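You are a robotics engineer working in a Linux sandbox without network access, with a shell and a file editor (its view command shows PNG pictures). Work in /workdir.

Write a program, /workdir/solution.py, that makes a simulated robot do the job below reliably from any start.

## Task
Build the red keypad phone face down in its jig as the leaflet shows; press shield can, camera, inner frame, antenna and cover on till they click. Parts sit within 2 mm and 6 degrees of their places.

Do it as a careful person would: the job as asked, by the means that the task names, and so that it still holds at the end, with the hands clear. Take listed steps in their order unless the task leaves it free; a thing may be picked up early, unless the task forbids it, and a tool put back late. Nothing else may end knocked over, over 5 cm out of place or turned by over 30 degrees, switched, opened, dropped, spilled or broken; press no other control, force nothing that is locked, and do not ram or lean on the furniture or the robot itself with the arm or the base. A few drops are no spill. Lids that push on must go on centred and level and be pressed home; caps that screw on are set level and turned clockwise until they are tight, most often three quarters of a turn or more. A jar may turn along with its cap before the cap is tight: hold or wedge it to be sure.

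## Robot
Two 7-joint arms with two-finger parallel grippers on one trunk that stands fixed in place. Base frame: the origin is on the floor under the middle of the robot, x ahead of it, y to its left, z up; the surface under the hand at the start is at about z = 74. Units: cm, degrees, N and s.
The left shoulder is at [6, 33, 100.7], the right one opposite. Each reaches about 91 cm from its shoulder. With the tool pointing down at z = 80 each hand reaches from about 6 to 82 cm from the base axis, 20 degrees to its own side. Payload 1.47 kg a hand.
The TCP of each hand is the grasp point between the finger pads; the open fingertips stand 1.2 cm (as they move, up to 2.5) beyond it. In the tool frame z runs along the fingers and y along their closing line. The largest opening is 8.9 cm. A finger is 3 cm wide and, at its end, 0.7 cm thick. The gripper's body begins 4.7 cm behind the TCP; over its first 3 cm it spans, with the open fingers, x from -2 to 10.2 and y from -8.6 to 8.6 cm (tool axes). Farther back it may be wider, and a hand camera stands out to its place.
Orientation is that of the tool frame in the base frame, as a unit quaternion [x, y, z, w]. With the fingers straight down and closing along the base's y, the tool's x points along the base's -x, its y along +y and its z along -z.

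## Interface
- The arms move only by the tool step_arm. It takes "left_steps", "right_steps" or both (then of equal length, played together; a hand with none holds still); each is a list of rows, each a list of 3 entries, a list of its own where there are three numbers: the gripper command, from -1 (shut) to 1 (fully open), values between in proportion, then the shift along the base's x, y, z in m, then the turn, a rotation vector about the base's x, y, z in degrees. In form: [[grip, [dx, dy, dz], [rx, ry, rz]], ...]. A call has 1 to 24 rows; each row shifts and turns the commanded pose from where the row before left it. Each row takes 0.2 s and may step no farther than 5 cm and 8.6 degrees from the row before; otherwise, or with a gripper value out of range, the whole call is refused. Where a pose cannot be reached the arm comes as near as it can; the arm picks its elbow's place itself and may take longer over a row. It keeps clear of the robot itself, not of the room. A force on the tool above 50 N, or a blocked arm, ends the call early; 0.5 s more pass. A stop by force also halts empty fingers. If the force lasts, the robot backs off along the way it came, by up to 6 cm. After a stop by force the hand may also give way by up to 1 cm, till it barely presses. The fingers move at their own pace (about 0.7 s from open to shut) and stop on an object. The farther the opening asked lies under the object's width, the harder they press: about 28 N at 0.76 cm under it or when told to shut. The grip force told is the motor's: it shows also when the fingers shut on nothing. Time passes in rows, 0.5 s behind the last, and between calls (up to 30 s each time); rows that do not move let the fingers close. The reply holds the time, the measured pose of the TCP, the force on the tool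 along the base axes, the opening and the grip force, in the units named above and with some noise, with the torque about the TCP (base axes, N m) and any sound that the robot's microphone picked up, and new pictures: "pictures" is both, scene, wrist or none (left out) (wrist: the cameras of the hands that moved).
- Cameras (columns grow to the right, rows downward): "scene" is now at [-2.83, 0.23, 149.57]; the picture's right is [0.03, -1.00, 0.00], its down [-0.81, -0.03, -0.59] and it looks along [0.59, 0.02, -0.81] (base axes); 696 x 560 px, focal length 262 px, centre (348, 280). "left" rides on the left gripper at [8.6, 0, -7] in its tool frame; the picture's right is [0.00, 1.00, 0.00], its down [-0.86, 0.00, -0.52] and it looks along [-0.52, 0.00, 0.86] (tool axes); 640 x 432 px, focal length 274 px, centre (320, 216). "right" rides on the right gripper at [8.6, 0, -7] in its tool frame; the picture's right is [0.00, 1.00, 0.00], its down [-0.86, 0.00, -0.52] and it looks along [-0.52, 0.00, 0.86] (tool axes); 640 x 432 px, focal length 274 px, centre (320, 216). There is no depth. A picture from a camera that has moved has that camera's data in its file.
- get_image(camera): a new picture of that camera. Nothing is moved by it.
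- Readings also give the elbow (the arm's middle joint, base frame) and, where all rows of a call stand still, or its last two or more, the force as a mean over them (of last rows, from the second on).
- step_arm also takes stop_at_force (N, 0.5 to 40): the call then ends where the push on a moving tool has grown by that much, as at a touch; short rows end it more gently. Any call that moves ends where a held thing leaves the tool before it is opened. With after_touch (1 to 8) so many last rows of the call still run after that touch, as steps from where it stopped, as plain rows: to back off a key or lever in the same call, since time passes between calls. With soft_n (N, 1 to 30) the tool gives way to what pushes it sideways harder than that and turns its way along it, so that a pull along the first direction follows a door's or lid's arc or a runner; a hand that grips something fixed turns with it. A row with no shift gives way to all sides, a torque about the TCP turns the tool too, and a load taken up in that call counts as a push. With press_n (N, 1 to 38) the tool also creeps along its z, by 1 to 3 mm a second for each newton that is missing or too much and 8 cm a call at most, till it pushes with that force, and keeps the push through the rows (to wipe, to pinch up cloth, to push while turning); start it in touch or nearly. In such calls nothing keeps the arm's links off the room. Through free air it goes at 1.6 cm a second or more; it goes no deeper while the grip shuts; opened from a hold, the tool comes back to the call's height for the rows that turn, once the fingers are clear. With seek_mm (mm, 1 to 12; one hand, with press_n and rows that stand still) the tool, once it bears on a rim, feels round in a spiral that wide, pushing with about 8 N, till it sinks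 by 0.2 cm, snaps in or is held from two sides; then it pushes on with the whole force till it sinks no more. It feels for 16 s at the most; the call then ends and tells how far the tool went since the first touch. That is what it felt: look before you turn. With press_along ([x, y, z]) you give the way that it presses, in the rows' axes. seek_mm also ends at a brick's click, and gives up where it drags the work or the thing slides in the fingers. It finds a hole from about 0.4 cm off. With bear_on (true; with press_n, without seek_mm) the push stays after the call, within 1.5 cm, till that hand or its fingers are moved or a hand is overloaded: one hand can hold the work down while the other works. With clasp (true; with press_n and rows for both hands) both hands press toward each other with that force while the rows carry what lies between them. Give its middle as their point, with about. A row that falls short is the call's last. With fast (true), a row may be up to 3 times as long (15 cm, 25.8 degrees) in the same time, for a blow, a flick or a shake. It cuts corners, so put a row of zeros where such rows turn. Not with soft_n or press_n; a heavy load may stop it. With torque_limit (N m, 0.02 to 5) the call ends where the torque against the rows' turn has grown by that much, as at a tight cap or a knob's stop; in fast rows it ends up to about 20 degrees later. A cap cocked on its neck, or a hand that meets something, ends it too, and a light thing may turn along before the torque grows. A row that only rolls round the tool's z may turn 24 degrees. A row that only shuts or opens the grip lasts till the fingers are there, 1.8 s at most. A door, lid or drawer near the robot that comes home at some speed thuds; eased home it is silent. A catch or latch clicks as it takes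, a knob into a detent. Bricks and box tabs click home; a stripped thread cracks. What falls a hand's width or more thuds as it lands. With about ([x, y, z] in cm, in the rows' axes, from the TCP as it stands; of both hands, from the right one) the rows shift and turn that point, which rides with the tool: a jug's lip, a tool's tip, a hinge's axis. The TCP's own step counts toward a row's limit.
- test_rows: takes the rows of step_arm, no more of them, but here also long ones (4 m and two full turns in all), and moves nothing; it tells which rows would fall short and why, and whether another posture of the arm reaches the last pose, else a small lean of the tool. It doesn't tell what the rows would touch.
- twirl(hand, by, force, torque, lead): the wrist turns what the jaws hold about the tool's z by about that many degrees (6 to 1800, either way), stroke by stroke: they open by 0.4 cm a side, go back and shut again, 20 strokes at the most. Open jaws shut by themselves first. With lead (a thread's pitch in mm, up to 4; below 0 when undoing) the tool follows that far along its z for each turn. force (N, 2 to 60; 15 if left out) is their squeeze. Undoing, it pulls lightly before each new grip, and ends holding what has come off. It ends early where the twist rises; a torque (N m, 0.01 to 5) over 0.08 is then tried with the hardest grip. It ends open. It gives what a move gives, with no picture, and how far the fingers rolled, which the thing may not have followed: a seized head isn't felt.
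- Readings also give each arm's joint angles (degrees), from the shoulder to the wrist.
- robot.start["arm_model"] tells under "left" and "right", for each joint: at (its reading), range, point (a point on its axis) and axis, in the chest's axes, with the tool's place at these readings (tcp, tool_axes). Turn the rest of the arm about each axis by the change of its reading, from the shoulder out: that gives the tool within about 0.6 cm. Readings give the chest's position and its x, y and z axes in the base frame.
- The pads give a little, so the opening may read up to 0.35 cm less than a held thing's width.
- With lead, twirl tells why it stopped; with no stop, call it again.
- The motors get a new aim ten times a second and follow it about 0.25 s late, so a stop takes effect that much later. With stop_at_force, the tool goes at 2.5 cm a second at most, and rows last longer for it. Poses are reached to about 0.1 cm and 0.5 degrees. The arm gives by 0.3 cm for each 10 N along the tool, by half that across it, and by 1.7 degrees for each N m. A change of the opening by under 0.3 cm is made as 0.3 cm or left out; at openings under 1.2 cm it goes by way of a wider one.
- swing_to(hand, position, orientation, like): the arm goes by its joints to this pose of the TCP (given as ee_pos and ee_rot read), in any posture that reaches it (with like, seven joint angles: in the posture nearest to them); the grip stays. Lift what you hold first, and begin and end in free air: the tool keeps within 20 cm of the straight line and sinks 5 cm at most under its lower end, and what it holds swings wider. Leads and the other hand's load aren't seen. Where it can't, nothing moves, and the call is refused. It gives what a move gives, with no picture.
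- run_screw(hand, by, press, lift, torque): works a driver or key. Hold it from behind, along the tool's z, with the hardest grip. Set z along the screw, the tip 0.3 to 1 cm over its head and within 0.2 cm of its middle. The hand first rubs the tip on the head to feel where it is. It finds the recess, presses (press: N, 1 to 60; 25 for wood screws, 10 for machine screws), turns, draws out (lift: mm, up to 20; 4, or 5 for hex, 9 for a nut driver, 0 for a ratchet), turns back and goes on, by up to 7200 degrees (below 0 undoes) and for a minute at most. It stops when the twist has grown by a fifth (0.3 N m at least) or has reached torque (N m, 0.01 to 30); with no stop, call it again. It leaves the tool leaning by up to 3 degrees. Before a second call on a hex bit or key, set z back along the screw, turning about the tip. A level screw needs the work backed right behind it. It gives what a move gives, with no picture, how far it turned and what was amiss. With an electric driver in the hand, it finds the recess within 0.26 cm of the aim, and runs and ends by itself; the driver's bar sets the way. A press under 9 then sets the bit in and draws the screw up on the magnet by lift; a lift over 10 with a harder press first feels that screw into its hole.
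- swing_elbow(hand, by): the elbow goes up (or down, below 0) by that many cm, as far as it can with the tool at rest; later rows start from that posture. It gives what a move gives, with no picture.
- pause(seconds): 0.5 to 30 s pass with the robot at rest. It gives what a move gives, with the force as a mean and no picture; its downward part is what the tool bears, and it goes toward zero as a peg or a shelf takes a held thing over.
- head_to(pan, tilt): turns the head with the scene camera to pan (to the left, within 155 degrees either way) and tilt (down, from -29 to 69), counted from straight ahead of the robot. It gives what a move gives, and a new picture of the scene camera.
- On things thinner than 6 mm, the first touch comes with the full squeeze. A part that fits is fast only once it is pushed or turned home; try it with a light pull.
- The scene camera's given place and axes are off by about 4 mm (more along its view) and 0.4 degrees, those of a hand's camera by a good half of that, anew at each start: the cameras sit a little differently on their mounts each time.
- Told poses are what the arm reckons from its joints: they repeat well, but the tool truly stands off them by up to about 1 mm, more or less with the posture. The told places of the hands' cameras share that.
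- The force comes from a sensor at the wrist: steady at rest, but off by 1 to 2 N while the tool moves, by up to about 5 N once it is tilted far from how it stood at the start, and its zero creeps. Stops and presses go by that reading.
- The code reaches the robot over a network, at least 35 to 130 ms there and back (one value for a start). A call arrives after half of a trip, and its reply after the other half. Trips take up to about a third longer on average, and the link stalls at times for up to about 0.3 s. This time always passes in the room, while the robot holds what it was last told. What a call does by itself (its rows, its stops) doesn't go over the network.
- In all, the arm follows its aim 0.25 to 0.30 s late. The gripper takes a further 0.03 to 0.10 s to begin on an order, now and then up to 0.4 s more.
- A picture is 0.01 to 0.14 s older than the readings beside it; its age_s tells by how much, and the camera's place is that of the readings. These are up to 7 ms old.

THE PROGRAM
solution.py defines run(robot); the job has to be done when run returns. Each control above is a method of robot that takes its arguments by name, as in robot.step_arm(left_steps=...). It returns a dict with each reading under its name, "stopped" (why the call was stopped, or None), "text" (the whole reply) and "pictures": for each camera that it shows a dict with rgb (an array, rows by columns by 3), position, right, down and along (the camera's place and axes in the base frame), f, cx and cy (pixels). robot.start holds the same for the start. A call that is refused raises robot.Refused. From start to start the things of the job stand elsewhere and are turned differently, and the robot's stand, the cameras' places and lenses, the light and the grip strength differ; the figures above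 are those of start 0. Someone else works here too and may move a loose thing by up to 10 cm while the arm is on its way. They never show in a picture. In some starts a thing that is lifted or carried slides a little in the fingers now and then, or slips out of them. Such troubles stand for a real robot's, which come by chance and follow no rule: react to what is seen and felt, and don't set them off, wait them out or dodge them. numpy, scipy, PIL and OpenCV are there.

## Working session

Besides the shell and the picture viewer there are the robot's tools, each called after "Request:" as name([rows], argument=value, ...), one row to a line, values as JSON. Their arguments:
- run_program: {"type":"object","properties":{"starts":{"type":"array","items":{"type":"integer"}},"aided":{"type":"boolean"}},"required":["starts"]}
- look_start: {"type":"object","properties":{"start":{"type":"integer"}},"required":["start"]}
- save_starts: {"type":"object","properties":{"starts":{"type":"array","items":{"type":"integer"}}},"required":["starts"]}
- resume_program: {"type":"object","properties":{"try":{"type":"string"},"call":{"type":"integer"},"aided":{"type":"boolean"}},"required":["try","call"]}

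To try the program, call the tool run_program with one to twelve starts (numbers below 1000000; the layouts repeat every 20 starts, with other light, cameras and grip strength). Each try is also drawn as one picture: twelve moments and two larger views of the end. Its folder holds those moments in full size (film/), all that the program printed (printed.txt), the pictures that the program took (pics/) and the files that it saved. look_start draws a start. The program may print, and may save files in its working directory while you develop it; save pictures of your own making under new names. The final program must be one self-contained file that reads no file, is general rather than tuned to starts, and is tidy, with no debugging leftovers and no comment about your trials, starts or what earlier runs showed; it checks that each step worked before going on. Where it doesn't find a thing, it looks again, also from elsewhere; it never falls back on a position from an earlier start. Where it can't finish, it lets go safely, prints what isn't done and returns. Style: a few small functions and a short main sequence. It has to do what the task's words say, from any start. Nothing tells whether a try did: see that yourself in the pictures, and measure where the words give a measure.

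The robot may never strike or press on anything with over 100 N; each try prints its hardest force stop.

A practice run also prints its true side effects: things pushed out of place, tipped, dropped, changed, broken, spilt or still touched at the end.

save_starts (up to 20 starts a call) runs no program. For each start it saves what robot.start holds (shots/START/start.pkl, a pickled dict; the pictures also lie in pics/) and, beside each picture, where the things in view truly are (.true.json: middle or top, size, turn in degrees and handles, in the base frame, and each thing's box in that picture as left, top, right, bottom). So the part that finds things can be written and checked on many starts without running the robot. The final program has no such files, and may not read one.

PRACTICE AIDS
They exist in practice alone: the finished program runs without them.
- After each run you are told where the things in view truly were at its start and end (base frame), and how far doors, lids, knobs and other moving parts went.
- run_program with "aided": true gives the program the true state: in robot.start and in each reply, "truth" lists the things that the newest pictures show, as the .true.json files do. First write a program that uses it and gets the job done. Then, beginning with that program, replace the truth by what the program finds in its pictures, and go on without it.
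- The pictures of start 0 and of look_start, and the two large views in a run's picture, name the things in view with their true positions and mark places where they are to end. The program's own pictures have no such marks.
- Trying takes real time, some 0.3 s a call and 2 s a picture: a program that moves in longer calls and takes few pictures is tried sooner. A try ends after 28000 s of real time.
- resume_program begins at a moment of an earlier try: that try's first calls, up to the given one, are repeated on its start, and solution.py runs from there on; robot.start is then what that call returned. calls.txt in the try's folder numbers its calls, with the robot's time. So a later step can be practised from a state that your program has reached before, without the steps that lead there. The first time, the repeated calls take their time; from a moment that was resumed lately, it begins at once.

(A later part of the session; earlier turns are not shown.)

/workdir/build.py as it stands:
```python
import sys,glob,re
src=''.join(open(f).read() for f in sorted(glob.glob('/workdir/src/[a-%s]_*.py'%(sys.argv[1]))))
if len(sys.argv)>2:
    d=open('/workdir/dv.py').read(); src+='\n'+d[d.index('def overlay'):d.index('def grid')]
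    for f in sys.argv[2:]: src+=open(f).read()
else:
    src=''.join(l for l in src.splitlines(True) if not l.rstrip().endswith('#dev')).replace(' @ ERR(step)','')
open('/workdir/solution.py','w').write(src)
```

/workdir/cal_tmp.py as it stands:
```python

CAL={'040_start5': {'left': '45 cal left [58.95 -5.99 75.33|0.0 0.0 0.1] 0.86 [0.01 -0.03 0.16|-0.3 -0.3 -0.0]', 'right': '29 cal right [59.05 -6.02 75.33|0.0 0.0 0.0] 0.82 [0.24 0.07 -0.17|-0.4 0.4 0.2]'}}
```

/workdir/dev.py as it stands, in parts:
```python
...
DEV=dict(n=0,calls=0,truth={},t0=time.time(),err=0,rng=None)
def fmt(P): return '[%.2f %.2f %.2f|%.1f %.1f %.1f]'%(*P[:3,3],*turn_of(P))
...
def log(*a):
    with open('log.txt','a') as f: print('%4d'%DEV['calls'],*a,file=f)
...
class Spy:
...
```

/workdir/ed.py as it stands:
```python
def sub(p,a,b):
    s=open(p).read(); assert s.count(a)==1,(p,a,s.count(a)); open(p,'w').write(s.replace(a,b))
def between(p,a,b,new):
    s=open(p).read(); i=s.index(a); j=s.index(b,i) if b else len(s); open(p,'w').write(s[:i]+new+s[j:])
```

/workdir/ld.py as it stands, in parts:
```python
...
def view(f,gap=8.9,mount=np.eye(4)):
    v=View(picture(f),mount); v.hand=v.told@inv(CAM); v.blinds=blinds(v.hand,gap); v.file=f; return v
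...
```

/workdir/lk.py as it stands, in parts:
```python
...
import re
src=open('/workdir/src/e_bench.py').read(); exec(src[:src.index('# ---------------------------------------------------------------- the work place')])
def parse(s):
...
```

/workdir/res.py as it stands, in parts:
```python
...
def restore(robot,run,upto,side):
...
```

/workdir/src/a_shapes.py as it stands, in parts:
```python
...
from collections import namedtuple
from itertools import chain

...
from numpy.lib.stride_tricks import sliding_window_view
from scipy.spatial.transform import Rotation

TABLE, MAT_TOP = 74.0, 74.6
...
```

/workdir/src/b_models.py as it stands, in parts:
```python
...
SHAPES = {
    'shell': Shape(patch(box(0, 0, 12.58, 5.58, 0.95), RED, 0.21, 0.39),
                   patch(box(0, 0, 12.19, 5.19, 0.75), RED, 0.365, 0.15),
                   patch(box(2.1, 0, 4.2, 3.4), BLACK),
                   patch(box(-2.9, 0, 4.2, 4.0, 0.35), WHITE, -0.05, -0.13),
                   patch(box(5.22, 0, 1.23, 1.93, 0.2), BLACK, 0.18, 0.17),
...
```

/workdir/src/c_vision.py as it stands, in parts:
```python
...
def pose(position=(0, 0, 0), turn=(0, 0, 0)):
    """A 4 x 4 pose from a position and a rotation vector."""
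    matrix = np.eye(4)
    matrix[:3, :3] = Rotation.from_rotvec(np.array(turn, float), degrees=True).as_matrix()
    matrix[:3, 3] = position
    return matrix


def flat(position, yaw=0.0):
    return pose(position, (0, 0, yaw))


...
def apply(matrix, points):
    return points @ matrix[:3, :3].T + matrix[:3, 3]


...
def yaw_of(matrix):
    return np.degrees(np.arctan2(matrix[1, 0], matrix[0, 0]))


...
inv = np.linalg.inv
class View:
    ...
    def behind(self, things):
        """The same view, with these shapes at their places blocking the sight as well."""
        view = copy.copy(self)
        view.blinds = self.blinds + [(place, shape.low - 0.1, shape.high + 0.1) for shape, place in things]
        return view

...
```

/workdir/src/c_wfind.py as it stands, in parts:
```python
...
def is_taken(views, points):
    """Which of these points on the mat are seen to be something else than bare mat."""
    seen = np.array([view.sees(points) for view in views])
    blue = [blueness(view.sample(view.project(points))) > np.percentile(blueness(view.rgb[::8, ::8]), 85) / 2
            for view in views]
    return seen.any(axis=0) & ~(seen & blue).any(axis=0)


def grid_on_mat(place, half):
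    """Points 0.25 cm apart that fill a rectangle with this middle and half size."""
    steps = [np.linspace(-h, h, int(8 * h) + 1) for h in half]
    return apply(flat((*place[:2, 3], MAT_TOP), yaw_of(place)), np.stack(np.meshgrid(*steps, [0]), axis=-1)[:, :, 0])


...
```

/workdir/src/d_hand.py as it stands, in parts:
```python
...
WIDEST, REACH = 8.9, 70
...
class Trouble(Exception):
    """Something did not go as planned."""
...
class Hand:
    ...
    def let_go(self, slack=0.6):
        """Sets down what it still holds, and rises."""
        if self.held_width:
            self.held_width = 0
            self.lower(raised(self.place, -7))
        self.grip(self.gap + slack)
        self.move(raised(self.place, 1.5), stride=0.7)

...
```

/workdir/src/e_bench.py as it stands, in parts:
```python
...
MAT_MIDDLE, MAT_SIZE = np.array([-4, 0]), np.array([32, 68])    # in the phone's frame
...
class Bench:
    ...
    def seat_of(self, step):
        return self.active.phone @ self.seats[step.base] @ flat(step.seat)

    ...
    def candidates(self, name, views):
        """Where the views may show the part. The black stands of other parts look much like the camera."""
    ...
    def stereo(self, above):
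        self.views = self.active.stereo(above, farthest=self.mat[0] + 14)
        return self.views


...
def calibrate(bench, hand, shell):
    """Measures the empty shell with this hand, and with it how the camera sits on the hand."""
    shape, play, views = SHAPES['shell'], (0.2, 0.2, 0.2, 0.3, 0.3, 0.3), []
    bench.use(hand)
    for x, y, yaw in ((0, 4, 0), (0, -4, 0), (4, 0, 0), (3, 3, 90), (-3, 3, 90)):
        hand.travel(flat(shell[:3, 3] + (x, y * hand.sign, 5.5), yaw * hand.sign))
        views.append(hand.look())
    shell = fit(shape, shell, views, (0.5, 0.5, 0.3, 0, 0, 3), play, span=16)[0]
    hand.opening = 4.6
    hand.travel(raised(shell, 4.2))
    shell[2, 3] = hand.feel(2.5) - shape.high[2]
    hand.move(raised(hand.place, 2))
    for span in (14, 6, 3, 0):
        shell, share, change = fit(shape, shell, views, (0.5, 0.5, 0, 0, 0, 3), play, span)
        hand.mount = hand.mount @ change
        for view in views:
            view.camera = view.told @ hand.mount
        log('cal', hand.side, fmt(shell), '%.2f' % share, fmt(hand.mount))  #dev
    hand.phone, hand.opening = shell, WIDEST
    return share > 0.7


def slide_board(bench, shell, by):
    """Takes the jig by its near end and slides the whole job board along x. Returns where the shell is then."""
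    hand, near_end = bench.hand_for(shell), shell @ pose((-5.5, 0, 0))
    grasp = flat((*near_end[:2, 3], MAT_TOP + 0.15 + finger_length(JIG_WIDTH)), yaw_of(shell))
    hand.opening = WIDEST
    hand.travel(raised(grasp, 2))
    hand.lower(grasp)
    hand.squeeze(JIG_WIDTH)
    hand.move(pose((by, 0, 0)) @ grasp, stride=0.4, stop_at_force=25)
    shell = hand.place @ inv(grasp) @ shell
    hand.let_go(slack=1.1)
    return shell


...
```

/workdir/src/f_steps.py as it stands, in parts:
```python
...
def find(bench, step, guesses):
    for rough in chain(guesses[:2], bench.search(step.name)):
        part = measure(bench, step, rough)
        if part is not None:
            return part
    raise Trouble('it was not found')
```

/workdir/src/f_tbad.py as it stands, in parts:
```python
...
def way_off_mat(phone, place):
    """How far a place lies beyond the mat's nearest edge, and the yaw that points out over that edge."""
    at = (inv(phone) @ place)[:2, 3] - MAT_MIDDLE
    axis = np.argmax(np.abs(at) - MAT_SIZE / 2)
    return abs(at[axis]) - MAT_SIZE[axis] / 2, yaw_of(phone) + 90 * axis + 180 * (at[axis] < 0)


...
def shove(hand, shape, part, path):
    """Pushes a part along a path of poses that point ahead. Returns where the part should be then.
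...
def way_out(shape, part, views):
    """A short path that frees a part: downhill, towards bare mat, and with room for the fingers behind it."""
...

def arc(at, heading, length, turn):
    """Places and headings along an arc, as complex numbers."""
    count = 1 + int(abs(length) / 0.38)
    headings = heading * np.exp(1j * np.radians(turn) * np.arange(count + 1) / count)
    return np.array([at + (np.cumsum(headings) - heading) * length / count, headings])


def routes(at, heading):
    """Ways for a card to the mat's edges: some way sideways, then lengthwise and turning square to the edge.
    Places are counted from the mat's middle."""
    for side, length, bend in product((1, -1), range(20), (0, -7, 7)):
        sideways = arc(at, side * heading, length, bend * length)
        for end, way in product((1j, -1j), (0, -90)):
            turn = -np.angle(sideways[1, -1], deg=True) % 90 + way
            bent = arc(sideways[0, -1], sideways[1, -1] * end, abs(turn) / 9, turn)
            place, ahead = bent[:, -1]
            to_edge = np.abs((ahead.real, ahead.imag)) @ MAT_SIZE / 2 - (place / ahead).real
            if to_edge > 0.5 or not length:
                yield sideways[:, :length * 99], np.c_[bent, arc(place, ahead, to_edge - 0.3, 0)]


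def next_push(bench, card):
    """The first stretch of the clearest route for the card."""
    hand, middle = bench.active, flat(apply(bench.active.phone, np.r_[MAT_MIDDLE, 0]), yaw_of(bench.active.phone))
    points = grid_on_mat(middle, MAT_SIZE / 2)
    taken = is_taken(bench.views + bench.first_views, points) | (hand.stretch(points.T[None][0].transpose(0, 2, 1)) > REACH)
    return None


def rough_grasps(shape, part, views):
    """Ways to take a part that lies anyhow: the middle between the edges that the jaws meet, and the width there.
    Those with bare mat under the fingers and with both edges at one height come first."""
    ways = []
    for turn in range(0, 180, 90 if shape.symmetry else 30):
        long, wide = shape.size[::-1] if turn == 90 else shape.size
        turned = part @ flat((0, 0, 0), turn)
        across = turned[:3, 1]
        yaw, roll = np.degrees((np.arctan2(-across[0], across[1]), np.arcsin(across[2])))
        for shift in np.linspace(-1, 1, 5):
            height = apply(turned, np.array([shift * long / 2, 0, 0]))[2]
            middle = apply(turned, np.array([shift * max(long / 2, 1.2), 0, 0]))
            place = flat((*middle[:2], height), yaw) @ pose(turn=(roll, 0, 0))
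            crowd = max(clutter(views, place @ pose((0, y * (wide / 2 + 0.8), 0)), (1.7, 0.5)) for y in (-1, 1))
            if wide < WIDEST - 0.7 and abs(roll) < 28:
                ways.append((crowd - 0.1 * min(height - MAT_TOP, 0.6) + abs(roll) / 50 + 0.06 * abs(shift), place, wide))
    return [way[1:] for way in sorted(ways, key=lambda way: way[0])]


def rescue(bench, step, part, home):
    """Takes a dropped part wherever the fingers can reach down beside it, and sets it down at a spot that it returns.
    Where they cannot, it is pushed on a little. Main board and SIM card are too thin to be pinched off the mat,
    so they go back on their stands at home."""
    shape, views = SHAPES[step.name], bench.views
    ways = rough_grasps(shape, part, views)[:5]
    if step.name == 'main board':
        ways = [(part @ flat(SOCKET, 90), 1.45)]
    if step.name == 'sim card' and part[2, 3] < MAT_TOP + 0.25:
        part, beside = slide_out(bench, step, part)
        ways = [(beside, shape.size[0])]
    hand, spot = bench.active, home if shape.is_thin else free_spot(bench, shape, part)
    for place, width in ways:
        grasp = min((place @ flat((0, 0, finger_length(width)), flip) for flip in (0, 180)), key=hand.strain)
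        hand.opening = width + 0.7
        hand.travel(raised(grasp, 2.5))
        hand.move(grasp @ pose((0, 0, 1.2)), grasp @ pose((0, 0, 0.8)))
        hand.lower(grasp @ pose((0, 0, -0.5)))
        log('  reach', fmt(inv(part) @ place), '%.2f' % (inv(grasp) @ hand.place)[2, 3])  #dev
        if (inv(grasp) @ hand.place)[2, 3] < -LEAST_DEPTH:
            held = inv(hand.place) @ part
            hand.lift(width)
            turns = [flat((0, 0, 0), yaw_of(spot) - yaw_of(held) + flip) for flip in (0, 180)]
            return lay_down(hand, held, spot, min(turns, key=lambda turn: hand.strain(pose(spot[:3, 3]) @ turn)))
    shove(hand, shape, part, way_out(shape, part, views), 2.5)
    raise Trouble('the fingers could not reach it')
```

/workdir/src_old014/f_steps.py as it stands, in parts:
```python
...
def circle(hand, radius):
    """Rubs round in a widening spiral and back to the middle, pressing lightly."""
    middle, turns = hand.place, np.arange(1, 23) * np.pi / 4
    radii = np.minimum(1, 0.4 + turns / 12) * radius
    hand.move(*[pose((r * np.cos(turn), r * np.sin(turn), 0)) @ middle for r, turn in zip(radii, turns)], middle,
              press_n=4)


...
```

```bash
cd /workdir && cat > e1.py <<'EOF'
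from ed import *
p='src/f_tbad.py'
between(p,'def arc(at','def rough_grasps','''def arc(at, heading, length, turn):
    """Places and headings along an arc, as complex numbers."""
    count = 1 + int(abs(length) / 0.38)
    headings = heading * np.exp(1j * np.radians(turn) * np.arange(count + 1) / count)
    return np.array([at + (np.cumsum(headings) - heading) * length / count, headings])


def routes(at, heading):
    """Ways for a card to the mat's edges: some way sideways, then lengthwise and turning square to the edge.
    Places are counted from the mat's middle."""
    for side, length, bend, end, way in product((1, -1), range(20), (0, -7, 7), (1j, -1j), (0, -90)):
        sideways = arc(at, side * heading, length, bend * length)
        turn = -np.angle(sideways[1, -1], deg=True) % 90 + way
        bent = arc(sideways[0, -1], sideways[1, -1] * end, abs(turn) / 9, turn)
        place, ahead = bent[:, -1]
        to_go = np.abs((ahead.real, ahead.imag)) @ MAT_SIZE / 2 - 0.2 - (place / ahead).real
        if to_go > 0:
            yield sideways[:, :0] if length == 0 else sideways, np.c_[bent, arc(place, ahead, to_go, 0)]


def next_push(bench, shape, card):
    """The first stretch of the shortest route that leaves room for the card and the fingers behind it."""
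    middle = flat(apply(bench.active.phone, np.r_[MAT_MIDDLE, 0]), yaw_of(bench.active.phone))
    views = [view.behind([(shape, card)]) for view in bench.views + bench.first_views]
    bare = ~is_taken(views, grid_on_mat(middle, MAT_SIZE / 2 - 0.5))
    room = cv2.distanceTransform(bare.astype('u1'), cv2.DIST_L2, 5) / 4

    def poses(leg):
        return [middle @ flat((at.real, at.imag, 0), np.angle(heading, deg=True)) for at, heading in leg.T]

    def cost(route):
        spots = np.concatenate([(leg[0] + np.outer(offsets, leg[1])).ravel() for leg, offsets in
                                zip(route, ((0.6j, -0.6j, -1.7, -3.2), (0.6, -0.6, -2.2, -3.7)))])
        cells = np.array([spots.imag, spots.real]).T * 4 + np.array(room.shape) / 2
        tight = np.maximum(1.3 - room[tuple(np.clip(cells, 0, np.array(room.shape) - 1).astype(int).T)], 0)
        stretch = min(hand.stretch(*poses(route[1][:, -1:])) for hand in bench.hands)
        return 30 * (tight ** 2).sum() + len(spots) / 10 + 5 * route[0].any() + 10 * max(0, stretch - REACH + 3)

    here = inv(middle) @ card
    best = min(routes(complex(*here[:2, 3]), np.exp(1j * np.radians(yaw_of(here)))), key=cost)
    log('ROUTE', fmt(here), best[0].shape, best[1].shape, np.round(best[1][:, -1], 1), '%.1f' % cost(best)); show_route(room, best)  #dev
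    return poses(best[0 if best[0].any() else 1][:, :32])


def slide_out(bench, step, card):
    """Pushes the card till one end stands out over the mat's edge. Returns its pose, and where the jaws can take it."""
    shape = SHAPES[step.name]
    for _ in range(7):
        beyond, outward = way_off_mat(bench.active.phone, card)
        askew = (outward - yaw_of(card)) % 180 - 90
        if beyond > -0.55 and abs(askew) < 25:
            return card, flat(card[:3, 3], outward - askew) @ pose((1.75 - beyond, 0, 0))
        card = find(bench, step, [shove(bench.active, shape, card, next_push(bench, shape, card))])
    raise Trouble('it could not be pushed to the edge of the mat')


''')
sub(p,'way_out(shape, part, views), 2.5)','way_out(shape, part, views))')
sub('src/a_shapes.py','from itertools import chain','from itertools import chain, product')
sub('src/e_bench.py','return share > 0.7','return share > 0.6')
sub('src/e_bench.py','''    shell = hand.place @ inv(grasp) @ shell
    hand.let_go(slack=1.1)
    return shell''','''    moved = hand.place @ inv(grasp) @ shell
    hand.let_go(slack=1.1)
    return flat((*moved[:2, 3], shell[2, 3]), yaw_of(moved))''')
open('dev.py','a').write('''def show_route(room,best):
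    im=cv2.cvtColor(np.clip(room*120,0,255).astype('u1'),cv2.COLOR_GRAY2BGR); im=cv2.resize(im,None,fx=3,fy=3,interpolation=cv2.INTER_NEAREST)
    for leg,c in zip(best,((0,0,255),(0,160,0))):
        for at in leg[0]: cv2.circle(im,(int((at.real*4+room.shape[1]/2)*3),int((at.imag*4+room.shape[0]/2)*3)),2,c,-1)
    cv2.imwrite('o%04d_route.jpg'%DEV['calls'],im.transpose(1,0,2)[::-1,::-1])
''')
EOF
python e1.py; cat mkres.py expE.py; cat chaos.py chaos2.py plan.py; ls -d runs/* 2>/dev/null | tail -5; ls
```

```text
import glob,sys,os
CAL={f.split('/')[1]:{s:[l.strip() for l in open(f) if ' cal '+s in l][-1] for s in('left','right')} for f in glob.glob('runs/%s/log.txt'%sys.argv[1])}
open('cal_tmp.py','w').write('\nCAL=%r\n'%CAL); os.system('python build.py g dev.py res.py cal_tmp.py '+sys.argv[2])

def where(hand,name='sim card'):
    hand.move(raised(hand.place,1.5),stride=.7); hand.opening=6; hand.move(at_least(hand.place,81)); hand.look(); t=DEV['truth'][TRUE[name]]
    return flat((*t['centre'][:2],74.68),(t['yaw']+270)%360-180)
def run(robot):
    robot=Spy(robot); bench,step=restore(robot,'040_start5','sim card','right'); hand=bench.active
    card=where(hand); s=1
    for face,stride,force in [(f,st,fo) for f in ('outer','narrow','pad') for st,fo in ((.2,6),(.1,3),(.1,6),(.05,4))]:
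        s=-1 if card[1,3]>-21 else 1
        hand.opening=4 if face=='pad' else 0
        back={'outer':1.25+.7+.4,'narrow':1.25+1.5+.4,'pad':1.25+.4-2}[face]
        start=flat((card[0,3],card[1,3]-s*back,MAT_TOP+finger_length(hand.opening)-.3),-90 if face=='narrow' else 0)
        hand.travel(raised(start,1.5)); hand.lower(start); r=hand.move(hand.place,rest=3,press_n=force); t0=hand.tip_height()
        p=hand.place; r=hand.move(pose((0,s*3.4,0))@p,stride=stride,press_n=force); t1=hand.tip_height()
        new=where(hand); log(face,stride,force,'tip %.2f %.2f'%(t0,t1),r['right_force'],fmt(inv(card)@new)); card=new

import pickle
CHAOS=dict(skip=('sim card',),done=set())
def pack(v): return dict(rgb=np.clip(v.rgb+.5,0,255).astype('u1'),told=v.told,camera=v.camera,focal=v.focal,centre=v.centre,blinds=v.blinds,hand=v.hand)
_aim,_install=aim,install
def aim(bench,step,held):
    hand=bench.active; rng=DEV['rng']
    if step.name in CHAOS['done'] or step.name in CHAOS['skip']: return _aim(bench,step,held)
    CHAOS['done'].add(step.name)
    above=raised(bench.seat_of(step)@inv(held),2.6); side=above@pose((4.5,5*hand.sign,0)); level=max(TABLE+6.8,above[2,3])
    rows=hand.rows([at_least(hand.place,level),at_least(side,level),side,above,above,above],4.0)[:24]
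    k=int(rng.integers(0,len(rows)-2)); hand.opening=hand.gap+.8; hand.held_width=0
    for r in rows[k:]: r[0]=2*hand.opening/WIDEST-1
    hand.read(hand.robot.step_arm(**{hand.side+'_steps':rows[:k+3]}))
    log('DROP','%d/%d'%(k,len(rows)),'hand',(inv(hand.phone)@hand.place)[:2,3])
    raise Trouble('dropped')
def install(bench,step):
    try: _install(bench,step); log('OK',step.name)
    except Trouble as e:
        log('FAILED',step.name,e,truth(step.name))
        if step.name in ('main board','inner frame'): raise
        bench.seats[step.name]=bench.seats[step.base]@flat(step.seat)

import pickle
class Done(Exception): pass
CH=dict(dropped=False,home={},rows=(0,1))
def pack(v): return dict(rgb=np.clip(v.rgb+.5,0,255).astype('u1'),told=v.told,camera=v.camera,focal=v.focal,centre=v.centre,blinds=v.blinds,hand=v.hand)
_pick=pick
def pick(bench,step,part):
    CH['home'].setdefault(step.name,part); return _pick(bench,step,part)
def lies_at_seat(*a): return False
def aim(bench,step,held):
    hand=bench.active; rng=DEV['rng']
    if CH['dropped']:
        spot=CH['home'][step.name]
        turns=[flat((0,0,0),yaw_of(spot)-yaw_of(held)+f) for f in (0,180)]
        lay_down(hand,held,spot,min(turns,key=lambda t:hand.strain(pose(spot[:3,3])@t))); raise Done
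    CH['dropped']=True
    above=raised(bench.seat_of(step)@inv(held),2.6); side=above@pose((4.5,5*hand.sign,0)); level=max(TABLE+6.8,above[2,3])
    rows=hand.rows([at_least(hand.place,level),at_least(side,level),side,above,above,above],4.0)[:24]
    k=int(rng.integers(1,max(2,len(rows)-4))); hand.opening=hand.gap+.8; hand.held_width=0
    for r in rows[k:]: r[0]=2*hand.opening/WIDEST-1
    hand.read(hand.robot.step_arm(**{hand.side+'_steps':rows[:k+3]}))
    log('DROP','%d/%d'%(k,len(rows)),'hand',(inv(hand.phone)@hand.place)[:2,3])
    raise Trouble('dropped')
_rescue=rescue
def rescue(*a):
    CH['n']+=1
    if CH['n']>4: raise Done
    return _rescue(*a)
def run(robot):
    robot=Spy(robot); bench=Bench(robot); find_phone(bench); S={s.name:s for s in STEPS}
    for s in STEPS: bench.seats[s.name]=bench.seats[s.base]@flat(s.seat)
    bad=set()
    for name in PLAN:
        if name in bad: continue
        log('=====',name,round(time.time()-DEV['t0'])); CH['dropped']=False; CH['n']=0
        try: install(bench,S[name])
        except Done:
            log('OK' if CH['n']<5 else 'FAILED',name)
            if CH['n']>4: bad.add(name)
        except Trouble as e: log('FAILED',name,e,truth(name)); bad.add(name)
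    leave(bench)
PLAN=['sim card','sim card','sim card']
runs/040_start5
runs/041_start5
runs/042_start5
runs/043_start17
runs/043_start3
build.py
cal0.py
cal1.py
cal_l.npy
cal_r.npy
cal_tmp.py
chaos.py
chaos2.py
cs.py
d2.pkl
dd.py
dev.py
dl.py
dv.py
e1.py
ed.py
exp1.py
exp10.py
exp11.py
exp12.py
exp2.py
exp3.py
exp4.py
exp5.py
exp6.py
exp7.py
exp8.py
exp9.py
expA.py
expB.py
expC.py
expD.py
expE.py
exp_tmp.py
expc.py
expd.py
good_dev029.py
ld.py
lg.py
lib0.py
lk.py
mkres.py
mo.py
o0.txt
o1.txt
og.py
og2.py
pics
plan.py
poses2.pkl
ref.py
ref2.py
ref3.py
res.py
runs
shots
sm.py
solution.py
src
src_old014
src_old016
src_old029
src_old036
start0
t1.py
t10.py
t11.py
t12.py
t13.py
t14.py
t15.py
t16.py
t17.py
t18.py
t19.py
t2.py
t3.py
t4.py
t5.py
t6.py
t7.py
t8.py
t9.py
tb.py
truth.py
v
vw.py
```

```bash
cd /workdir && cat res.py; cat > expF.py <<'EOF'

def run(robot):
    robot=Spy(robot); bench,step=restore(robot,RUN,'sim card',SIDE); hand=bench.active
    hand.let_go(); views=bench.stereo(flat((*bench.active.place[:2, 3], TABLE + 12)))
    part=find(bench,step,bench.candidates(step.name,views))
    part,beside=slide_out(bench,step,part)
    log('OUT',fmt(inv(bench.active.phone)@part))
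    spot=rescue(bench,step,part,flat((*bench.seat_of(step)[:2,3],77)))
    log('done',fmt(spot))
RUN,SIDE='040_start5','right'
EOF
python mkres.py 040_start5 expF.py; grep -n "found" runs/043_start3/log.txt | head -8;  grep -n "found" runs/040_start3/log.txt | head
```

```text
import re
def restore(robot,run,upto,side):
    def parse(s):
        v=[float(x) for x in re.findall(r'-?\d+\.\d+',s)]; return pose(v[:3],v[3:6])
    b=Bench(robot); hands=b.hands
    for h in hands:
        l=CAL[run][h.side].split('['); h.phone=parse(l[1]); h.mount=parse(l[2]); h.opening=h.gap
    b.active=hands[side=='right']; b.mat=hands[0].phone[:3,3]-(4,0,0); b.first_places={}; b.first_views=[]
    for s in STEPS:
        if s.name==upto: return b,s
        b.seats[s.name]=b.seats[s.base]@flat(s.seat)
10:  51 found right [34.44 -14.83 75.43|0.0 0.0 0.4] t0 0.93 T[34.5, -15.0, 75.3] y0 t0 [75.3, 75.4]
14:  75 found right [34.44 -14.75 75.51|0.0 0.0 5.4] t0 0.94 T[34.5, -14.9, 75.3] y5 t0 [75.3, 75.4]
19:  98 found right [34.48 -14.76 75.49|0.0 0.0 0.4] t0 0.97 T[34.6, -14.9, 75.3] y0 t0 [75.3, 75.4]
23: 124 found right [48.92 -1.06 74.73|0.0 0.0 -4.8] t0 0.98 T[49.0, -1.2, 74.6] y-5 t0 [74.6, 74.7]
27: 133 found right [51.77 -1.99 75.69|45.8 66.4 141.8] t58 0.11 T[50.7, -1.4, 74.6] y47 t0 [74.6, 74.7]
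29: 137 found right [50.66 -1.15 74.75|0.0 0.0 47.2] t0 0.98 T[50.7, -1.4, 74.6] y47 t0 [74.6, 74.7]
35: 151 found right [50.67 -1.18 74.73|0.0 0.0 47.1] t0 0.97 T[50.7, -1.4, 74.6] y47 t0 [74.6, 74.7]
40: 166 found left [41.40 -0.67 75.59|-0.0 -0.0 -125.2] t0 0.07 T[48.8, -2.1, 74.6] y21 t180 [74.6, 74.7]
10:  51 found right [34.40 -14.85 75.44|0.0 0.0 0.3] t0 0.94 T[34.5, -15.0, 75.3] y0 t0 [75.3, 75.4]
14:  74 found right [34.34 -14.82 75.49|0.0 0.0 5.6] t0 0.95 T[34.5, -14.9, 75.3] y5 t0 [75.3, 75.4]
19:  97 found left [48.10 14.55 75.06|-0.2 -0.0 -11.7] t0 0.97 T[48.1, 14.5, 75.0] y-12 t0 [74.6, 75.4]
23: 120 found left [48.53 8.81 75.68|-13.7 0.5 -0.8] t13 0.91 T[48.5, 8.8, 75.6] y-1 t13 [74.6, 76.6]
28: 144 found left [32.95 -1.86 76.00|-9.8 -5.8 0.9] t11 0.94 T[32.9, -1.9, 75.9] y0 t11 [74.5, 77.3]
33: 168 found right [34.47 -14.79 75.46|0.0 0.0 0.1] t0 0.94 T[34.6, -14.9, 75.3] y0 t0 [75.3, 75.4]
37: 192 found right [36.75 -12.60 74.69|0.0 0.0 3.2] t0 1.00 T[36.8, -12.8, 74.6] y3 t0 [74.6, 74.7]
40: 200 found right [36.74 -12.61 74.69|0.0 0.0 3.2] t0 1.00 T[36.8, -12.8, 74.6] y3 t0 [74.6, 74.7]
43: 208 found right [36.74 -12.62 74.69|0.0 0.0 3.2] t0 0.99 T[36.8, -12.8, 74.6] y3 t0 [74.6, 74.7]
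46: 216 found right [36.76 -12.60 74.69|0.0 0.0 3.2] t0 1.00 T[36.8, -12.8, 74.6] y3 t0 [74.6, 74.7]
```

Request:
resume_program(try="040_start5", call=74, aided=true)

```text
start 5: the program ran to its end; ended at 249 s after 53 calls; force stops 0; side effects: none; picture: runs/044_start5/film.png
truly, at the start (base frame, cm): gold earpiece middle [57.0, -24.5, 75.5], turned -90.0 degrees; small screen middle [46.0, 12.5, 75.5], turned -90.0 degrees; white keymat middle [48.0, -16.5, 75.5], turned -90.0 degrees; green main board middle [59.5, 12.5, 75.5], turned -90.0 degrees; blue vibration motor middle [64.0, -24.5, 75.6], turned -90.0 degrees; yellow sim card middle [49.5, -25.0, 75.3], turned -90.0 degrees; round loudspeaker middle [57.0, -16.5, 75.5], turned -90.0 degrees; white battery pack middle [46.0, 4.0, 75.5], turned -90.0 degrees; shield can middle [64.0, -16.5, 75.2], turned -90.0 degrees; square camera middle [43.3, -6.2, 75.0], turned 83.0 degrees; grey inner frame middle [59.5, 4.0, 75.0], turned -90.0 degrees; orange antenna middle [64.0, -32.0, 75.5], turned -90.0 degrees; red battery cover middle [63.8, 28.5, 75.3], turned -179.0 degrees; blue job board middle [55.0, -6.0, 75.9], turned -90.0 degrees; red face shell middle [59.0, -6.0, 75.9], turned -90.0 degrees
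truly, at the end (base frame, cm): gold earpiece middle [57.0, -24.5, 75.5], turned -90.0 degrees; small screen middle [46.0, 12.5, 75.5], turned -90.0 degrees; white keymat middle [48.0, -16.5, 75.5], turned -90.0 degrees; green main board middle [59.5, 12.5, 75.5], turned -90.0 degrees; blue vibration motor middle [64.0, -24.5, 75.6], turned -90.0 degrees; yellow sim card middle [59.9, -6.0, 75.4], turned -89.0 degrees; round loudspeaker middle [57.0, -16.5, 75.5], turned -90.0 degrees; white battery pack middle [46.0, 4.0, 75.5], turned -90.0 degrees; shield can middle [64.0, -16.5, 75.2], turned -90.0 degrees; square camera middle [43.3, -6.2, 75.0], turned 83.0 degrees; grey inner frame middle [59.5, 4.0, 75.0], turned -90.0 degrees; red battery cover middle [63.8, 28.5, 75.3], turned -179.0 degrees; red face shell middle [59.0, -6.0, 75.9], turned -90.0 degrees; blue job board middle [55.0, -6.0, 75.9], turned -90.0 degrees; keypad phone leaflet middle [85.5, -10.4, 87.3], turned -97.0 degrees; white usb lead middle [63.7, 55.3, 74.2]
```

```bash
cd /workdir && cat runs/044_start5/log.txt; ls runs/044_start5/ | head -30
```

```text
  10 found right [54.47 -20.48 74.71|0.0 0.0 0.2] t0 1.00 T[54.4, -20.4, 74.6] y0 t0 [74.6, 74.7]
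  10 ROUTE [-0.58 -14.46 -0.62|0.0 0.0 0.2] (2, 0) (2, 54) [-0.6-33.8j -0.  -1.j ] 21.6
  12 SHOVE [-4.58 -14.46 0.00|0.0 0.0 -89.8] [11.00 -0.03 0.00|0.0 0.0 -0.2] True 0.23
  15    shoved [-4.86 0.09 0.31|-0.2 -0.1 -0.1]
  20 found right [53.65 -26.22 74.67|0.0 0.0 -6.4] t0 1.00 T[53.6, -26.2, 74.6] y-6 t0 [74.6, 74.7]
  20 ROUTE [-1.40 -20.20 -0.66|0.0 0.0 -6.4] (2, 0) (2, 38) [-1.4-33.8j -0.  -1.j ] 15.2
  22 SHOVE [-5.40 -20.20 0.00|-0.0 -0.0 -96.4] [11.26 1.24 0.00|0.0 0.0 6.4] True 0.26
  26    shoved [-0.07 -0.09 0.28|0.2 0.0 0.1]
  31 found right [53.45 -37.47 74.72|0.0 0.0 -0.1] t0 1.00 T[53.4, -37.4, 74.6] y0 t0 [74.6, 74.7]
  31 ROUTE [-1.60 -31.45 -0.61|0.0 0.0 -0.1] (2, 0) (2, 10) [-1.6-33.8j -0.  -1.j ] 4.0
  33 SHOVE [-5.60 -31.45 0.00|-0.0 -0.0 -90.1] [2.35 0.00 0.00|0.0 0.0 0.1] True 0.23
  35    shoved [0.04 0.00 0.24|-0.2 0.1 0.2]
  40 found right [53.46 -39.83 74.70|0.0 0.0 0.1] t0 1.00 T[53.4, -39.8, 74.6] y0 t0 [74.6, 74.7]
  40 OUT [-5.59 -33.81 -0.63|0.0 0.0 0.1]
  43   reach [0.00 -1.94 0.00|0.0 0.0 -90.0] -0.59
  47 gap 1.5 1.50
  48    lay at [0.80 0.00 1.67|0.0 0.0 0.0]
  53 done [59.85 -6.02 77.00|0.0 0.0 0.0]
calls.txt
film
film.png
log.txt
o0010_found_sim_card.jpg
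o0010_route.jpg
o0020_found_sim_card.jpg
o0020_route.jpg
o0031_found_sim_card.jpg
o0031_route.jpg
o0040_found_sim_card.jpg
pics
printed.txt
solution.py
```

```bash
cd /workdir && sed -i "s/RUN,SIDE=.*/RUN,SIDE='043_start3','right'/" expF.py && python mkres.py 043_start3 expF.py
```

```text
(no output)
```

Request:
resume_program(try="043_start3", call=124, aided=true)

```text
start 3: the program crashed; ended at 292 s after 48 calls; force stops 0; side effects: none; picture: runs/045_start3/film.png
truly, at the start (base frame, cm): gold earpiece middle [42.0, -14.5, 75.5], turned -90.0 degrees; small screen middle [31.0, 22.5, 75.5], turned -90.0 degrees; white keymat middle [33.0, -6.5, 75.5], turned -90.0 degrees; green main board middle [44.5, 22.5, 75.5], turned -90.0 degrees; blue vibration motor middle [49.0, -14.5, 75.6], turned -90.0 degrees; yellow sim card middle [34.5, -15.0, 75.3], turned -90.0 degrees; round loudspeaker middle [42.0, -6.5, 75.5], turned -90.0 degrees; white battery pack middle [31.0, 14.0, 75.5], turned -90.0 degrees; shield can middle [49.0, -6.5, 75.2], turned -90.0 degrees; square camera middle [53.6, -9.6, 75.0], turned -133.0 degrees; grey inner frame middle [48.1, 14.5, 75.0], turned -102.0 degrees; orange antenna middle [49.0, -22.0, 75.5], turned -90.0 degrees; red battery cover middle [51.6, 36.4, 75.4], turned 138.0 degrees; red face shell middle [44.0, 4.0, 75.9], turned -90.0 degrees; blue job board middle [40.0, 4.0, 75.9], turned -90.0 degrees; keypad phone leaflet middle [70.9, -0.2, 87.3], turned -94.0 degrees
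truly, at the end (base frame, cm): gold earpiece middle [42.0, -14.5, 75.6], turned -90.0 degrees; small screen middle [31.0, 22.5, 75.5], turned -90.0 degrees; white keymat middle [33.0, -6.5, 75.6], turned -90.0 degrees; green main board middle [44.5, 22.5, 75.5], turned -90.0 degrees; blue vibration motor middle [49.0, -14.5, 75.7], turned -90.0 degrees; round loudspeaker middle [42.0, -6.5, 75.6], turned -90.0 degrees; white battery pack middle [31.0, 14.0, 75.6], turned -90.0 degrees; shield can middle [49.0, -6.5, 75.3], turned -90.0 degrees; square camera middle [53.6, -9.6, 75.1], turned -133.0 degrees; grey inner frame middle [48.1, 14.5, 75.0], turned -102.0 degrees; orange antenna middle [49.0, -22.0, 75.7], turned -90.0 degrees; red battery cover middle [51.6, 36.4, 75.4], turned 138.0 degrees; red face shell middle [44.0, 4.0, 76.0], turned -90.0 degrees; blue job board middle [40.0, 4.0, 76.0], turned -90.0 degrees; keypad phone leaflet middle [70.9, -0.2, 87.3], turned -94.0 degrees; white usb lead middle [48.7, 65.3, 74.2]
Traceback (most recent call last):
  File "solution.py", line 1331, in run
    part,beside=slide_out(bench,step,part)
                ~~~~~~~~~^^^^^^^^^^^^^^^^^
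  File "solution.py", line 1035, in slide_out
    card = find(bench, step, [shove(bench.active, shape, card, next_push(bench, shape, card))])
  File "solution.py", line 886, in find
    raise Trouble('it was not found')
<run_path>.Trouble: it was not found
```

```bash
cd /workdir && cat runs/045_start3/log.txt; python - <<'EOF'
import cv2,glob,numpy as np
fs=sorted(glob.glob('runs/045_start3/o*route.jpg')); print(fs)
cv2.imwrite('v/r.png',np.vstack([cv2.imread(f) for f in fs]))
EOF
```

```text
  10 found right [48.90 -1.04 74.73|0.0 0.0 -4.7] t0 0.98 T[49.0, -1.2, 74.6] y-5 t0 [74.6, 74.7]
  10 ROUTE [8.97 -5.25 -0.65|0.0 0.0 -4.9] (2, 20) (2, 53) [-15.8-5.9j  -1. +0.j ] 78.1
  12 SHOVE [4.97 -5.25 0.00|0.0 0.0 175.1] [6.11 2.95 0.00|0.0 0.0 49.0] True 0.25
  15    shoved [0.07 0.04 0.38|0.0 -0.3 0.3]
  22 found left [42.58 -4.08 74.48|0.1 -0.2 40.9] t0 0.02 T[43.3, -3.1, 74.0] y34 t0 [74.0, 74.1]
['runs/045_start3/o0010_route.jpg']
```

View /workdir/v/r.png

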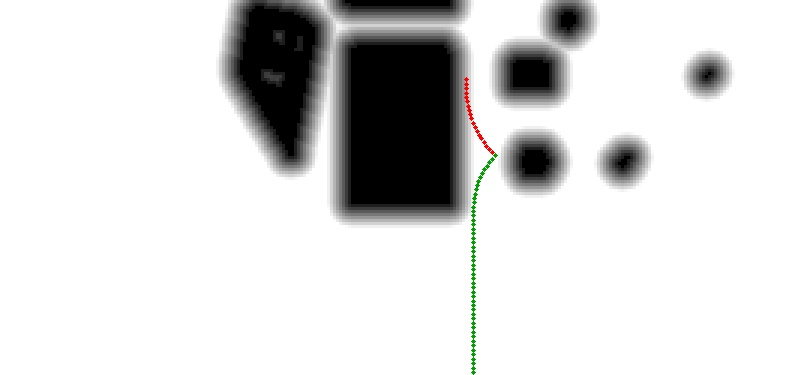

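```bash
cd /workdir && cat > e1.py <<'EOF'
from ed import *
p='src/f_tbad.py'
between(p,'    def cost(route):','    here = inv(middle) @ card','''    def tightness(leg, long, wide):
        outline = [x + 1j * y * half for x, half in ((long, wide), (-long, wide), (-long - 3.2, 0.7)) for y in (-1, 0, 1)]
        spots = (leg[0] + np.outer(outline, leg[1])).ravel()
        cells = np.array([spots.imag, spots.real]) * 4 + np.array(room.shape)[:, None] // 2
        return (np.maximum(0.7 - map_coordinates(room, cells, order=1, mode='nearest'), 0) ** 3).sum()

    def cost(route):
        sideways, lengthwise = route
        stretch = min(hand.stretch(*poses(lengthwise[:, -1:])) for hand in bench.hands)
        return (200 * (tightness(sideways, *shape.size / 2) + tightness(lengthwise, *shape.size[::-1] / 2))
                + (sideways.size + lengthwise.size) / 5 + 5 * sideways.any() + 10 * max(0, stretch - REACH + 3))

''')
sub('src/a_shapes.py','from scipy.spatial','from scipy.ndimage import map_coordinates\nfrom scipy.spatial')
EOF
python e1.py; python mkres.py 043_start3 expF.py
```

```text
(no output)
```

Request:
resume_program(try="043_start3", call=124, aided=true)

```text
start 3: the program crashed; ended at 312 s after 67 calls; force stops 0; side effects: none; picture: runs/046_start3/film.png
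truly, at the start (base frame, cm): gold earpiece middle [42.0, -14.5, 75.5], turned -90.0 degrees; small screen middle [31.0, 22.5, 75.5], turned -90.0 degrees; white keymat middle [33.0, -6.5, 75.5], turned -90.0 degrees; green main board middle [44.5, 22.5, 75.5], turned -90.0 degrees; blue vibration motor middle [49.0, -14.5, 75.6], turned -90.0 degrees; yellow sim card middle [34.5, -15.0, 75.3], turned -90.0 degrees; round loudspeaker middle [42.0, -6.5, 75.5], turned -90.0 degrees; white battery pack middle [31.0, 14.0, 75.5], turned -90.0 degrees; shield can middle [49.0, -6.5, 75.2], turned -90.0 degrees; square camera middle [53.6, -9.6, 75.0], turned -133.0 degrees; grey inner frame middle [48.1, 14.5, 75.0], turned -102.0 degrees; orange antenna middle [49.0, -22.0, 75.5], turned -90.0 degrees; red battery cover middle [51.6, 36.4, 75.4], turned 138.0 degrees; red face shell middle [44.0, 4.0, 75.9], turned -90.0 degrees; blue job board middle [40.0, 4.0, 75.9], turned -90.0 degrees; keypad phone leaflet middle [70.9, -0.2, 87.3], turned -94.0 degrees
truly, at the end (base frame, cm): gold earpiece middle [42.0, -14.5, 75.5], turned -90.0 degrees; small screen middle [31.0, 22.5, 75.5], turned -90.0 degrees; white keymat middle [33.0, -6.5, 75.5], turned -90.0 degrees; green main board middle [44.5, 22.5, 75.5], turned -90.0 degrees; blue vibration motor middle [49.0, -14.5, 75.6], turned -90.0 degrees; yellow sim card middle [50.8, -1.6, 74.6], turned -109.0 degrees; round loudspeaker middle [42.0, -6.5, 75.5], turned -90.0 degrees; white battery pack middle [31.0, 14.0, 75.5], turned -90.0 degrees; shield can middle [49.0, -6.5, 75.2], turned -90.0 degrees; square camera middle [53.6, -9.6, 75.0], turned -133.0 degrees; grey inner frame middle [48.1, 14.5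, 75.0], turned -102.0 degrees; orange antenna middle [49.0, -22.0, 75.5], turned -90.0 degrees; red battery cover middle [51.6, 36.4, 75.4], turned 138.0 degrees; red face shell middle [44.0, 4.0, 75.9], turned -90.0 degrees; blue job board middle [40.0, 4.0, 75.9], turned -90.0 degrees; keypad phone leaflet middle [70.9, -0.2, 87.3], turned -94.0 degrees
Traceback (most recent call last):
  File "solution.py", line 1336, in run
    part,beside=slide_out(bench,step,part)
                ~~~~~~~~~^^^^^^^^^^^^^^^^^
  File "solution.py", line 1041, in slide_out
    raise Trouble('it could not be pushed to the edge of the mat')
<run_path>.Trouble: it could not be pushed to the edge of the mat
```

```bash
cd /workdir && cat runs/046_start3/log.txt; python - <<'EOF'
import cv2,glob,numpy as np
fs=sorted(glob.glob('runs/046_start3/o*route.jpg')); print(fs)
cv2.imwrite('v/r.png',np.vstack([cv2.imread(f) for f in fs[:3]]))
EOF
```

```text
  10 found right [48.92 -1.04 74.74|0.0 0.0 -4.9] t0 0.96 T[49.0, -1.2, 74.6] y-5 t0 [74.6, 74.7]
  10 ROUTE [8.99 -5.25 -0.64|0.0 0.0 -5.1] (2, 46) (2, 47) [17.4-33.8j -0.  -1.j ] 744.1
  12 SHOVE [4.99 -5.25 0.00|0.0 0.0 -5.1] [7.94 -7.23 0.00|0.0 0.0 -82.0] True 0.23
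  14    shoved [-6.13 -7.36 0.26|-0.3 -0.2 69.3]
  19 found right [50.68 -1.42 74.72|0.0 0.0 -18.7] t0 1.00 T[50.8, -1.6, 74.6] y-19 t0 [74.6, 74.7]
  19 ROUTE [10.76 -5.64 -0.66|0.0 0.0 -18.9] (2, 30) (2, 68) [20.9-33.8j -0.  -1.j ] 208.4
  21 SHOVE [6.76 -5.64 0.00|0.0 0.0 -18.9] [11.00 -0.00 0.00|0.0 0.0 -0.0] True 0.85
  22    shoved [-11.34 0.00 0.85|0.2 -0.1 -0.1]
  27 found right [50.67 -1.42 74.74|0.0 0.0 -18.6] t0 1.00 T[50.8, -1.6, 74.6] y-19 t0 [74.6, 74.7]
  27 ROUTE [10.74 -5.64 -0.64|0.0 0.0 -18.8] (2, 30) (2, 68) [20.9-33.8j  0.  -1.j ] 207.1
  29 SHOVE [6.74 -5.64 0.00|0.0 0.0 -18.8] [11.00 0.00 0.00|0.0 0.0 0.0] True 0.83
  30    shoved [-11.37 0.06 0.83|-0.2 -0.0 -0.1]
  35 found right [50.68 -1.41 74.74|0.0 0.0 -18.6] t0 1.00 T[50.8, -1.6, 74.6] y-19 t0 [74.6, 74.7]
  35 ROUTE [10.75 -5.63 -0.64|0.0 0.0 -18.8] (2, 30) (2, 68) [20.9-33.8j -0.  -1.j ] 212.6
  37 SHOVE [6.75 -5.63 0.00|0.0 0.0 -18.8] [11.00 0.00 0.00|0.0 0.0 0.0] True 0.85
  38    shoved [-11.48 0.04 0.84|0.1 0.1 0.2]
  43 found right [50.68 -1.42 74.74|0.0 0.0 -18.6] t0 0.99 T[50.8, -1.6, 74.6] y-19 t0 [74.6, 74.7]
  43 ROUTE [10.75 -5.63 -0.64|0.0 0.0 -18.8] (2, 30) (2, 68) [20.9-33.8j -0.  -1.j ] 208.3
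  45 SHOVE [6.75 -5.63 0.00|0.0 0.0 -18.8] [11.00 -0.00 0.00|0.0 0.0 -0.0] True 0.88
  46    shoved [-11.46 0.04 0.87|0.1 0.2 0.2]
  51 found right [50.68 -1.43 74.73|0.0 0.0 -18.5] t0 0.99 T[50.8, -1.6, 74.6] y-19 t0 [74.6, 74.7]
  51 ROUTE [10.75 -5.64 -0.65|0.0 0.0 -18.7] (2, 30) (2, 68) [20.9-33.8j -0.  -1.j ] 201.8
  53 SHOVE [6.75 -5.64 0.00|0.0 0.0 -18.7] [11.00 -0.00 0.00|0.0 0.0 -0.0] True 0.86
  54    shoved [-11.37 0.04 0.85|-0.1 0.2 0.1]
  59 found right [50.67 -1.43 74.75|0.0 0.0 -18.5] t0 1.00 T[50.8, -1.6, 74.6] y-19 t0 [74.6, 74.7]
  59 ROUTE [10.74 -5.64 -0.63|0.0 0.0 -18.7] (2, 30) (2, 68) [20.9-33.8j  0.  -1.j ] 200.3
  61 SHOVE [6.74 -5.64 0.00|0.0 0.0 -18.7] [11.00 0.00 0.00|0.0 0.0 -0.0] True 0.84
  62    shoved [-11.38 0.01 0.84|0.1 -0.1 -0.0]
  67 found right [50.65 -1.42 74.77|0.0 0.0 -18.5] t0 1.00 T[50.8, -1.6, 74.6] y-19 t0 [74.6, 74.7]
['runs/046_start3/o0010_route.jpg', 'runs/046_start3/o0019_route.jpg', 'runs/046_start3/o0027_route.jpg', 'runs/046_start3/o0035_route.jpg', 'runs/046_start3/o0043_route.jpg', 'runs/046_start3/o0051_route.jpg', 'runs/046_start3/o0059_route.jpg']
```

```bash
cd /workdir && ls src_old036; grep -n "def slide_out" -A32 src_old036/*.py | cut -d- -f3- | head -60; head -30 expD.py; cat runs/041_start5/log.txt | head -20
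```

```text
a_shapes.py
b_models.py
c_vision.py
c_wfind.py
d_hand.py
e_bench.py
f_steps.py
f_tput.py
g_main.py

def see(bench,step,spot):
    shape=SHAPES[step.name]; views=bench.stereo(flat((*spot[:2,3],TABLE+7)))
    start=flat((*spot[:2,3],MAT_TOP-shape.low[2]),yaw_of(spot))
    near=[p for p in sightings(shape,views,start[2,3]) if apart(p,spot)<12]
    part,share=fit_loose(shape,near[0] if near else start,views); log('lies',fmt(part),'%.2f'%share,truth(step.name)); show('lies',shape,part,views)
    return part
def pinch(bench,step,part,steps,lift,turn=0):
    hand=bench.active; shape=SHAPES[step.name]
    width=shape.size[0 if (step.turn+turn)%180 else 1]
    grasp=min((flat((*part[:2,3],MAT_TOP+finger_length(width+.7)),yaw_of(part)+step.turn+turn+f) for f in (0,180)),key=hand.strain)
    hand.opening=width+.7; hand.travel(raised(grasp,1.5)); hand.settle(raised(grasp,.6),tries=2); hand.lower(raised(grasp,-.5)); t0=hand.tip_height()
    r=hand.move(raised(hand.place,lift)); s='tip %.2f %.2f F %.1f |'%(t0,hand.tip_height(),r[hand.side+'_force'][2])
    for o in steps:
        r=hand.grip(width+o); s+=' %.2f/%.2f/%.0f/%.0f'%(hand.gap-width,hand.tip_height(),r[hand.side+'_force'][2],r[hand.side+'_finger_force'])
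    log('PINCH',step.name,turn,s)
    r=hand.move(raised(hand.place,2.5),stride=.8); v=hand.look(); log('  lifted gap %.2f'%(hand.gap-width),r['stopped'],truth(step.name))
    hand.held_width=.1; hand.let_go()
def drag(bench,step,part,goal,force=4):
    hand=bench.active; hand.opening=0
    grasp=min((flat((0,0,finger_length(0)),f) for f in (0,90,180,270)),key=lambda g:hand.strain(part@g)+hand.strain(goal@g))
    hand.travel(raised(part@grasp,.8)); h=hand.feel()
    r=hand.move(goal@inv(part)@hand.place,stride=.5,press_n=force); log('DRAG felt %.2f tip %.2f'%(h,hand.tip_height()),fmt(goal),fmt(hand.place@inv(grasp)),r[hand.side+'_force'])
    hand.move(raised(hand.place,1.5),stride=.7)

def depths(bench,step,part):
    hand=bench.active; width=width_of(step); part,grasp=grasp_for(bench,step,part)
    hand.opening=0; hand.travel(raised(part,finger_length(0)+1)); top=hand.feel(); hand.move(raised(hand.place,1.5))
    log('top %.2f seen %.2f'%(top,part[2,3]))
    for d in (.32,.27,.22,.17,.12):
   4 found right [54.47 -20.48 74.69|0.0 0.0 0.2] t0 0.99 T[54.4, -20.4, 74.6] y0 t0 [74.6, 74.7]
   7 touch [-0.3, -0.1, 0.4] 74.56
   8 pressed [-0.9, -0.3, 2.7] 74.55
   9 {'press_n': 2} [-0.04 -1.86  0.  ] [-0.4, -0.3, 0.2] None
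  10 {'press_n': 2} [ 0.04 -1.78  0.08] [-0.4, 0.1, 0.8] None
  15 found right [54.38 -22.40 74.69|0.0 0.0 -5.8] t0 1.00 T[54.4, -22.4, 74.6] y-6 t0 [74.6, 74.7]
  18 touch [-0.2, -0.3, 0.3] 74.55
  19 pressed [-1.1, -0.5, 2.5] 74.54
  20 {'press_n': 2, 'stop_at_force': 5} [ 0.01 -0.28  0.  ] [-0.8, -0.9, 1.4] stopped in row 4 (right hand): the force on the tool changed by as much as was asked; the commanded pose now lies on the row's line, as far along as the tool got
  21 {'press_n': 2, 'stop_at_force': 5} [-0.04 -1.81  0.09] [-0.2, -0.3, 0.8] None
  26 found right [54.60 -25.05 74.68|0.0 0.0 -6.4] t0 0.06 T[54.4, -22.5, 74.6] y-6 t0 [74.6, 74.7]
  26    MOVED [54.38 -25.40 74.69|0.0 0.0 -5.8] [54.22 -22.77 75.02|0.0 0.0 -10.0]
  30 found right [54.39 -22.49 74.69|0.0 0.0 -5.9] t0 1.00 T[54.4, -22.5, 74.6] y-6 t0 [74.6, 74.7]
  33 touch [-0.6, -0.3, 0.3] 74.57
  34 pressed [-1.1, -0.7, 2.9] 74.56
  35 {'press_n': 2, 'stop_at_force': 8} [-0.01 -1.81  0.07] [-1.2, 0.4, 2.7] None
  36 {'press_n': 2, 'stop_at_force': 8} [ 0.   -1.79 -0.01] [-0.4, 0.3, 2.4] None
  41 found right [54.21 -25.10 74.61|0.0 0.0 -5.6] t0 0.06 T[54.4, -22.6, 74.6] y-6 t0 [74.6, 74.7]
  41    MOVED [54.39 -25.49 74.69|0.0 0.0 -5.9] [54.33 -22.79 75.02|0.0 0.0 -10.0]
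  45 found right [54.42 -22.63 74.65|0.0 0.0 -6.0] t0 1.00 T[54.4, -22.6, 74.6] y-6 t0 [74.6, 74.7]
```

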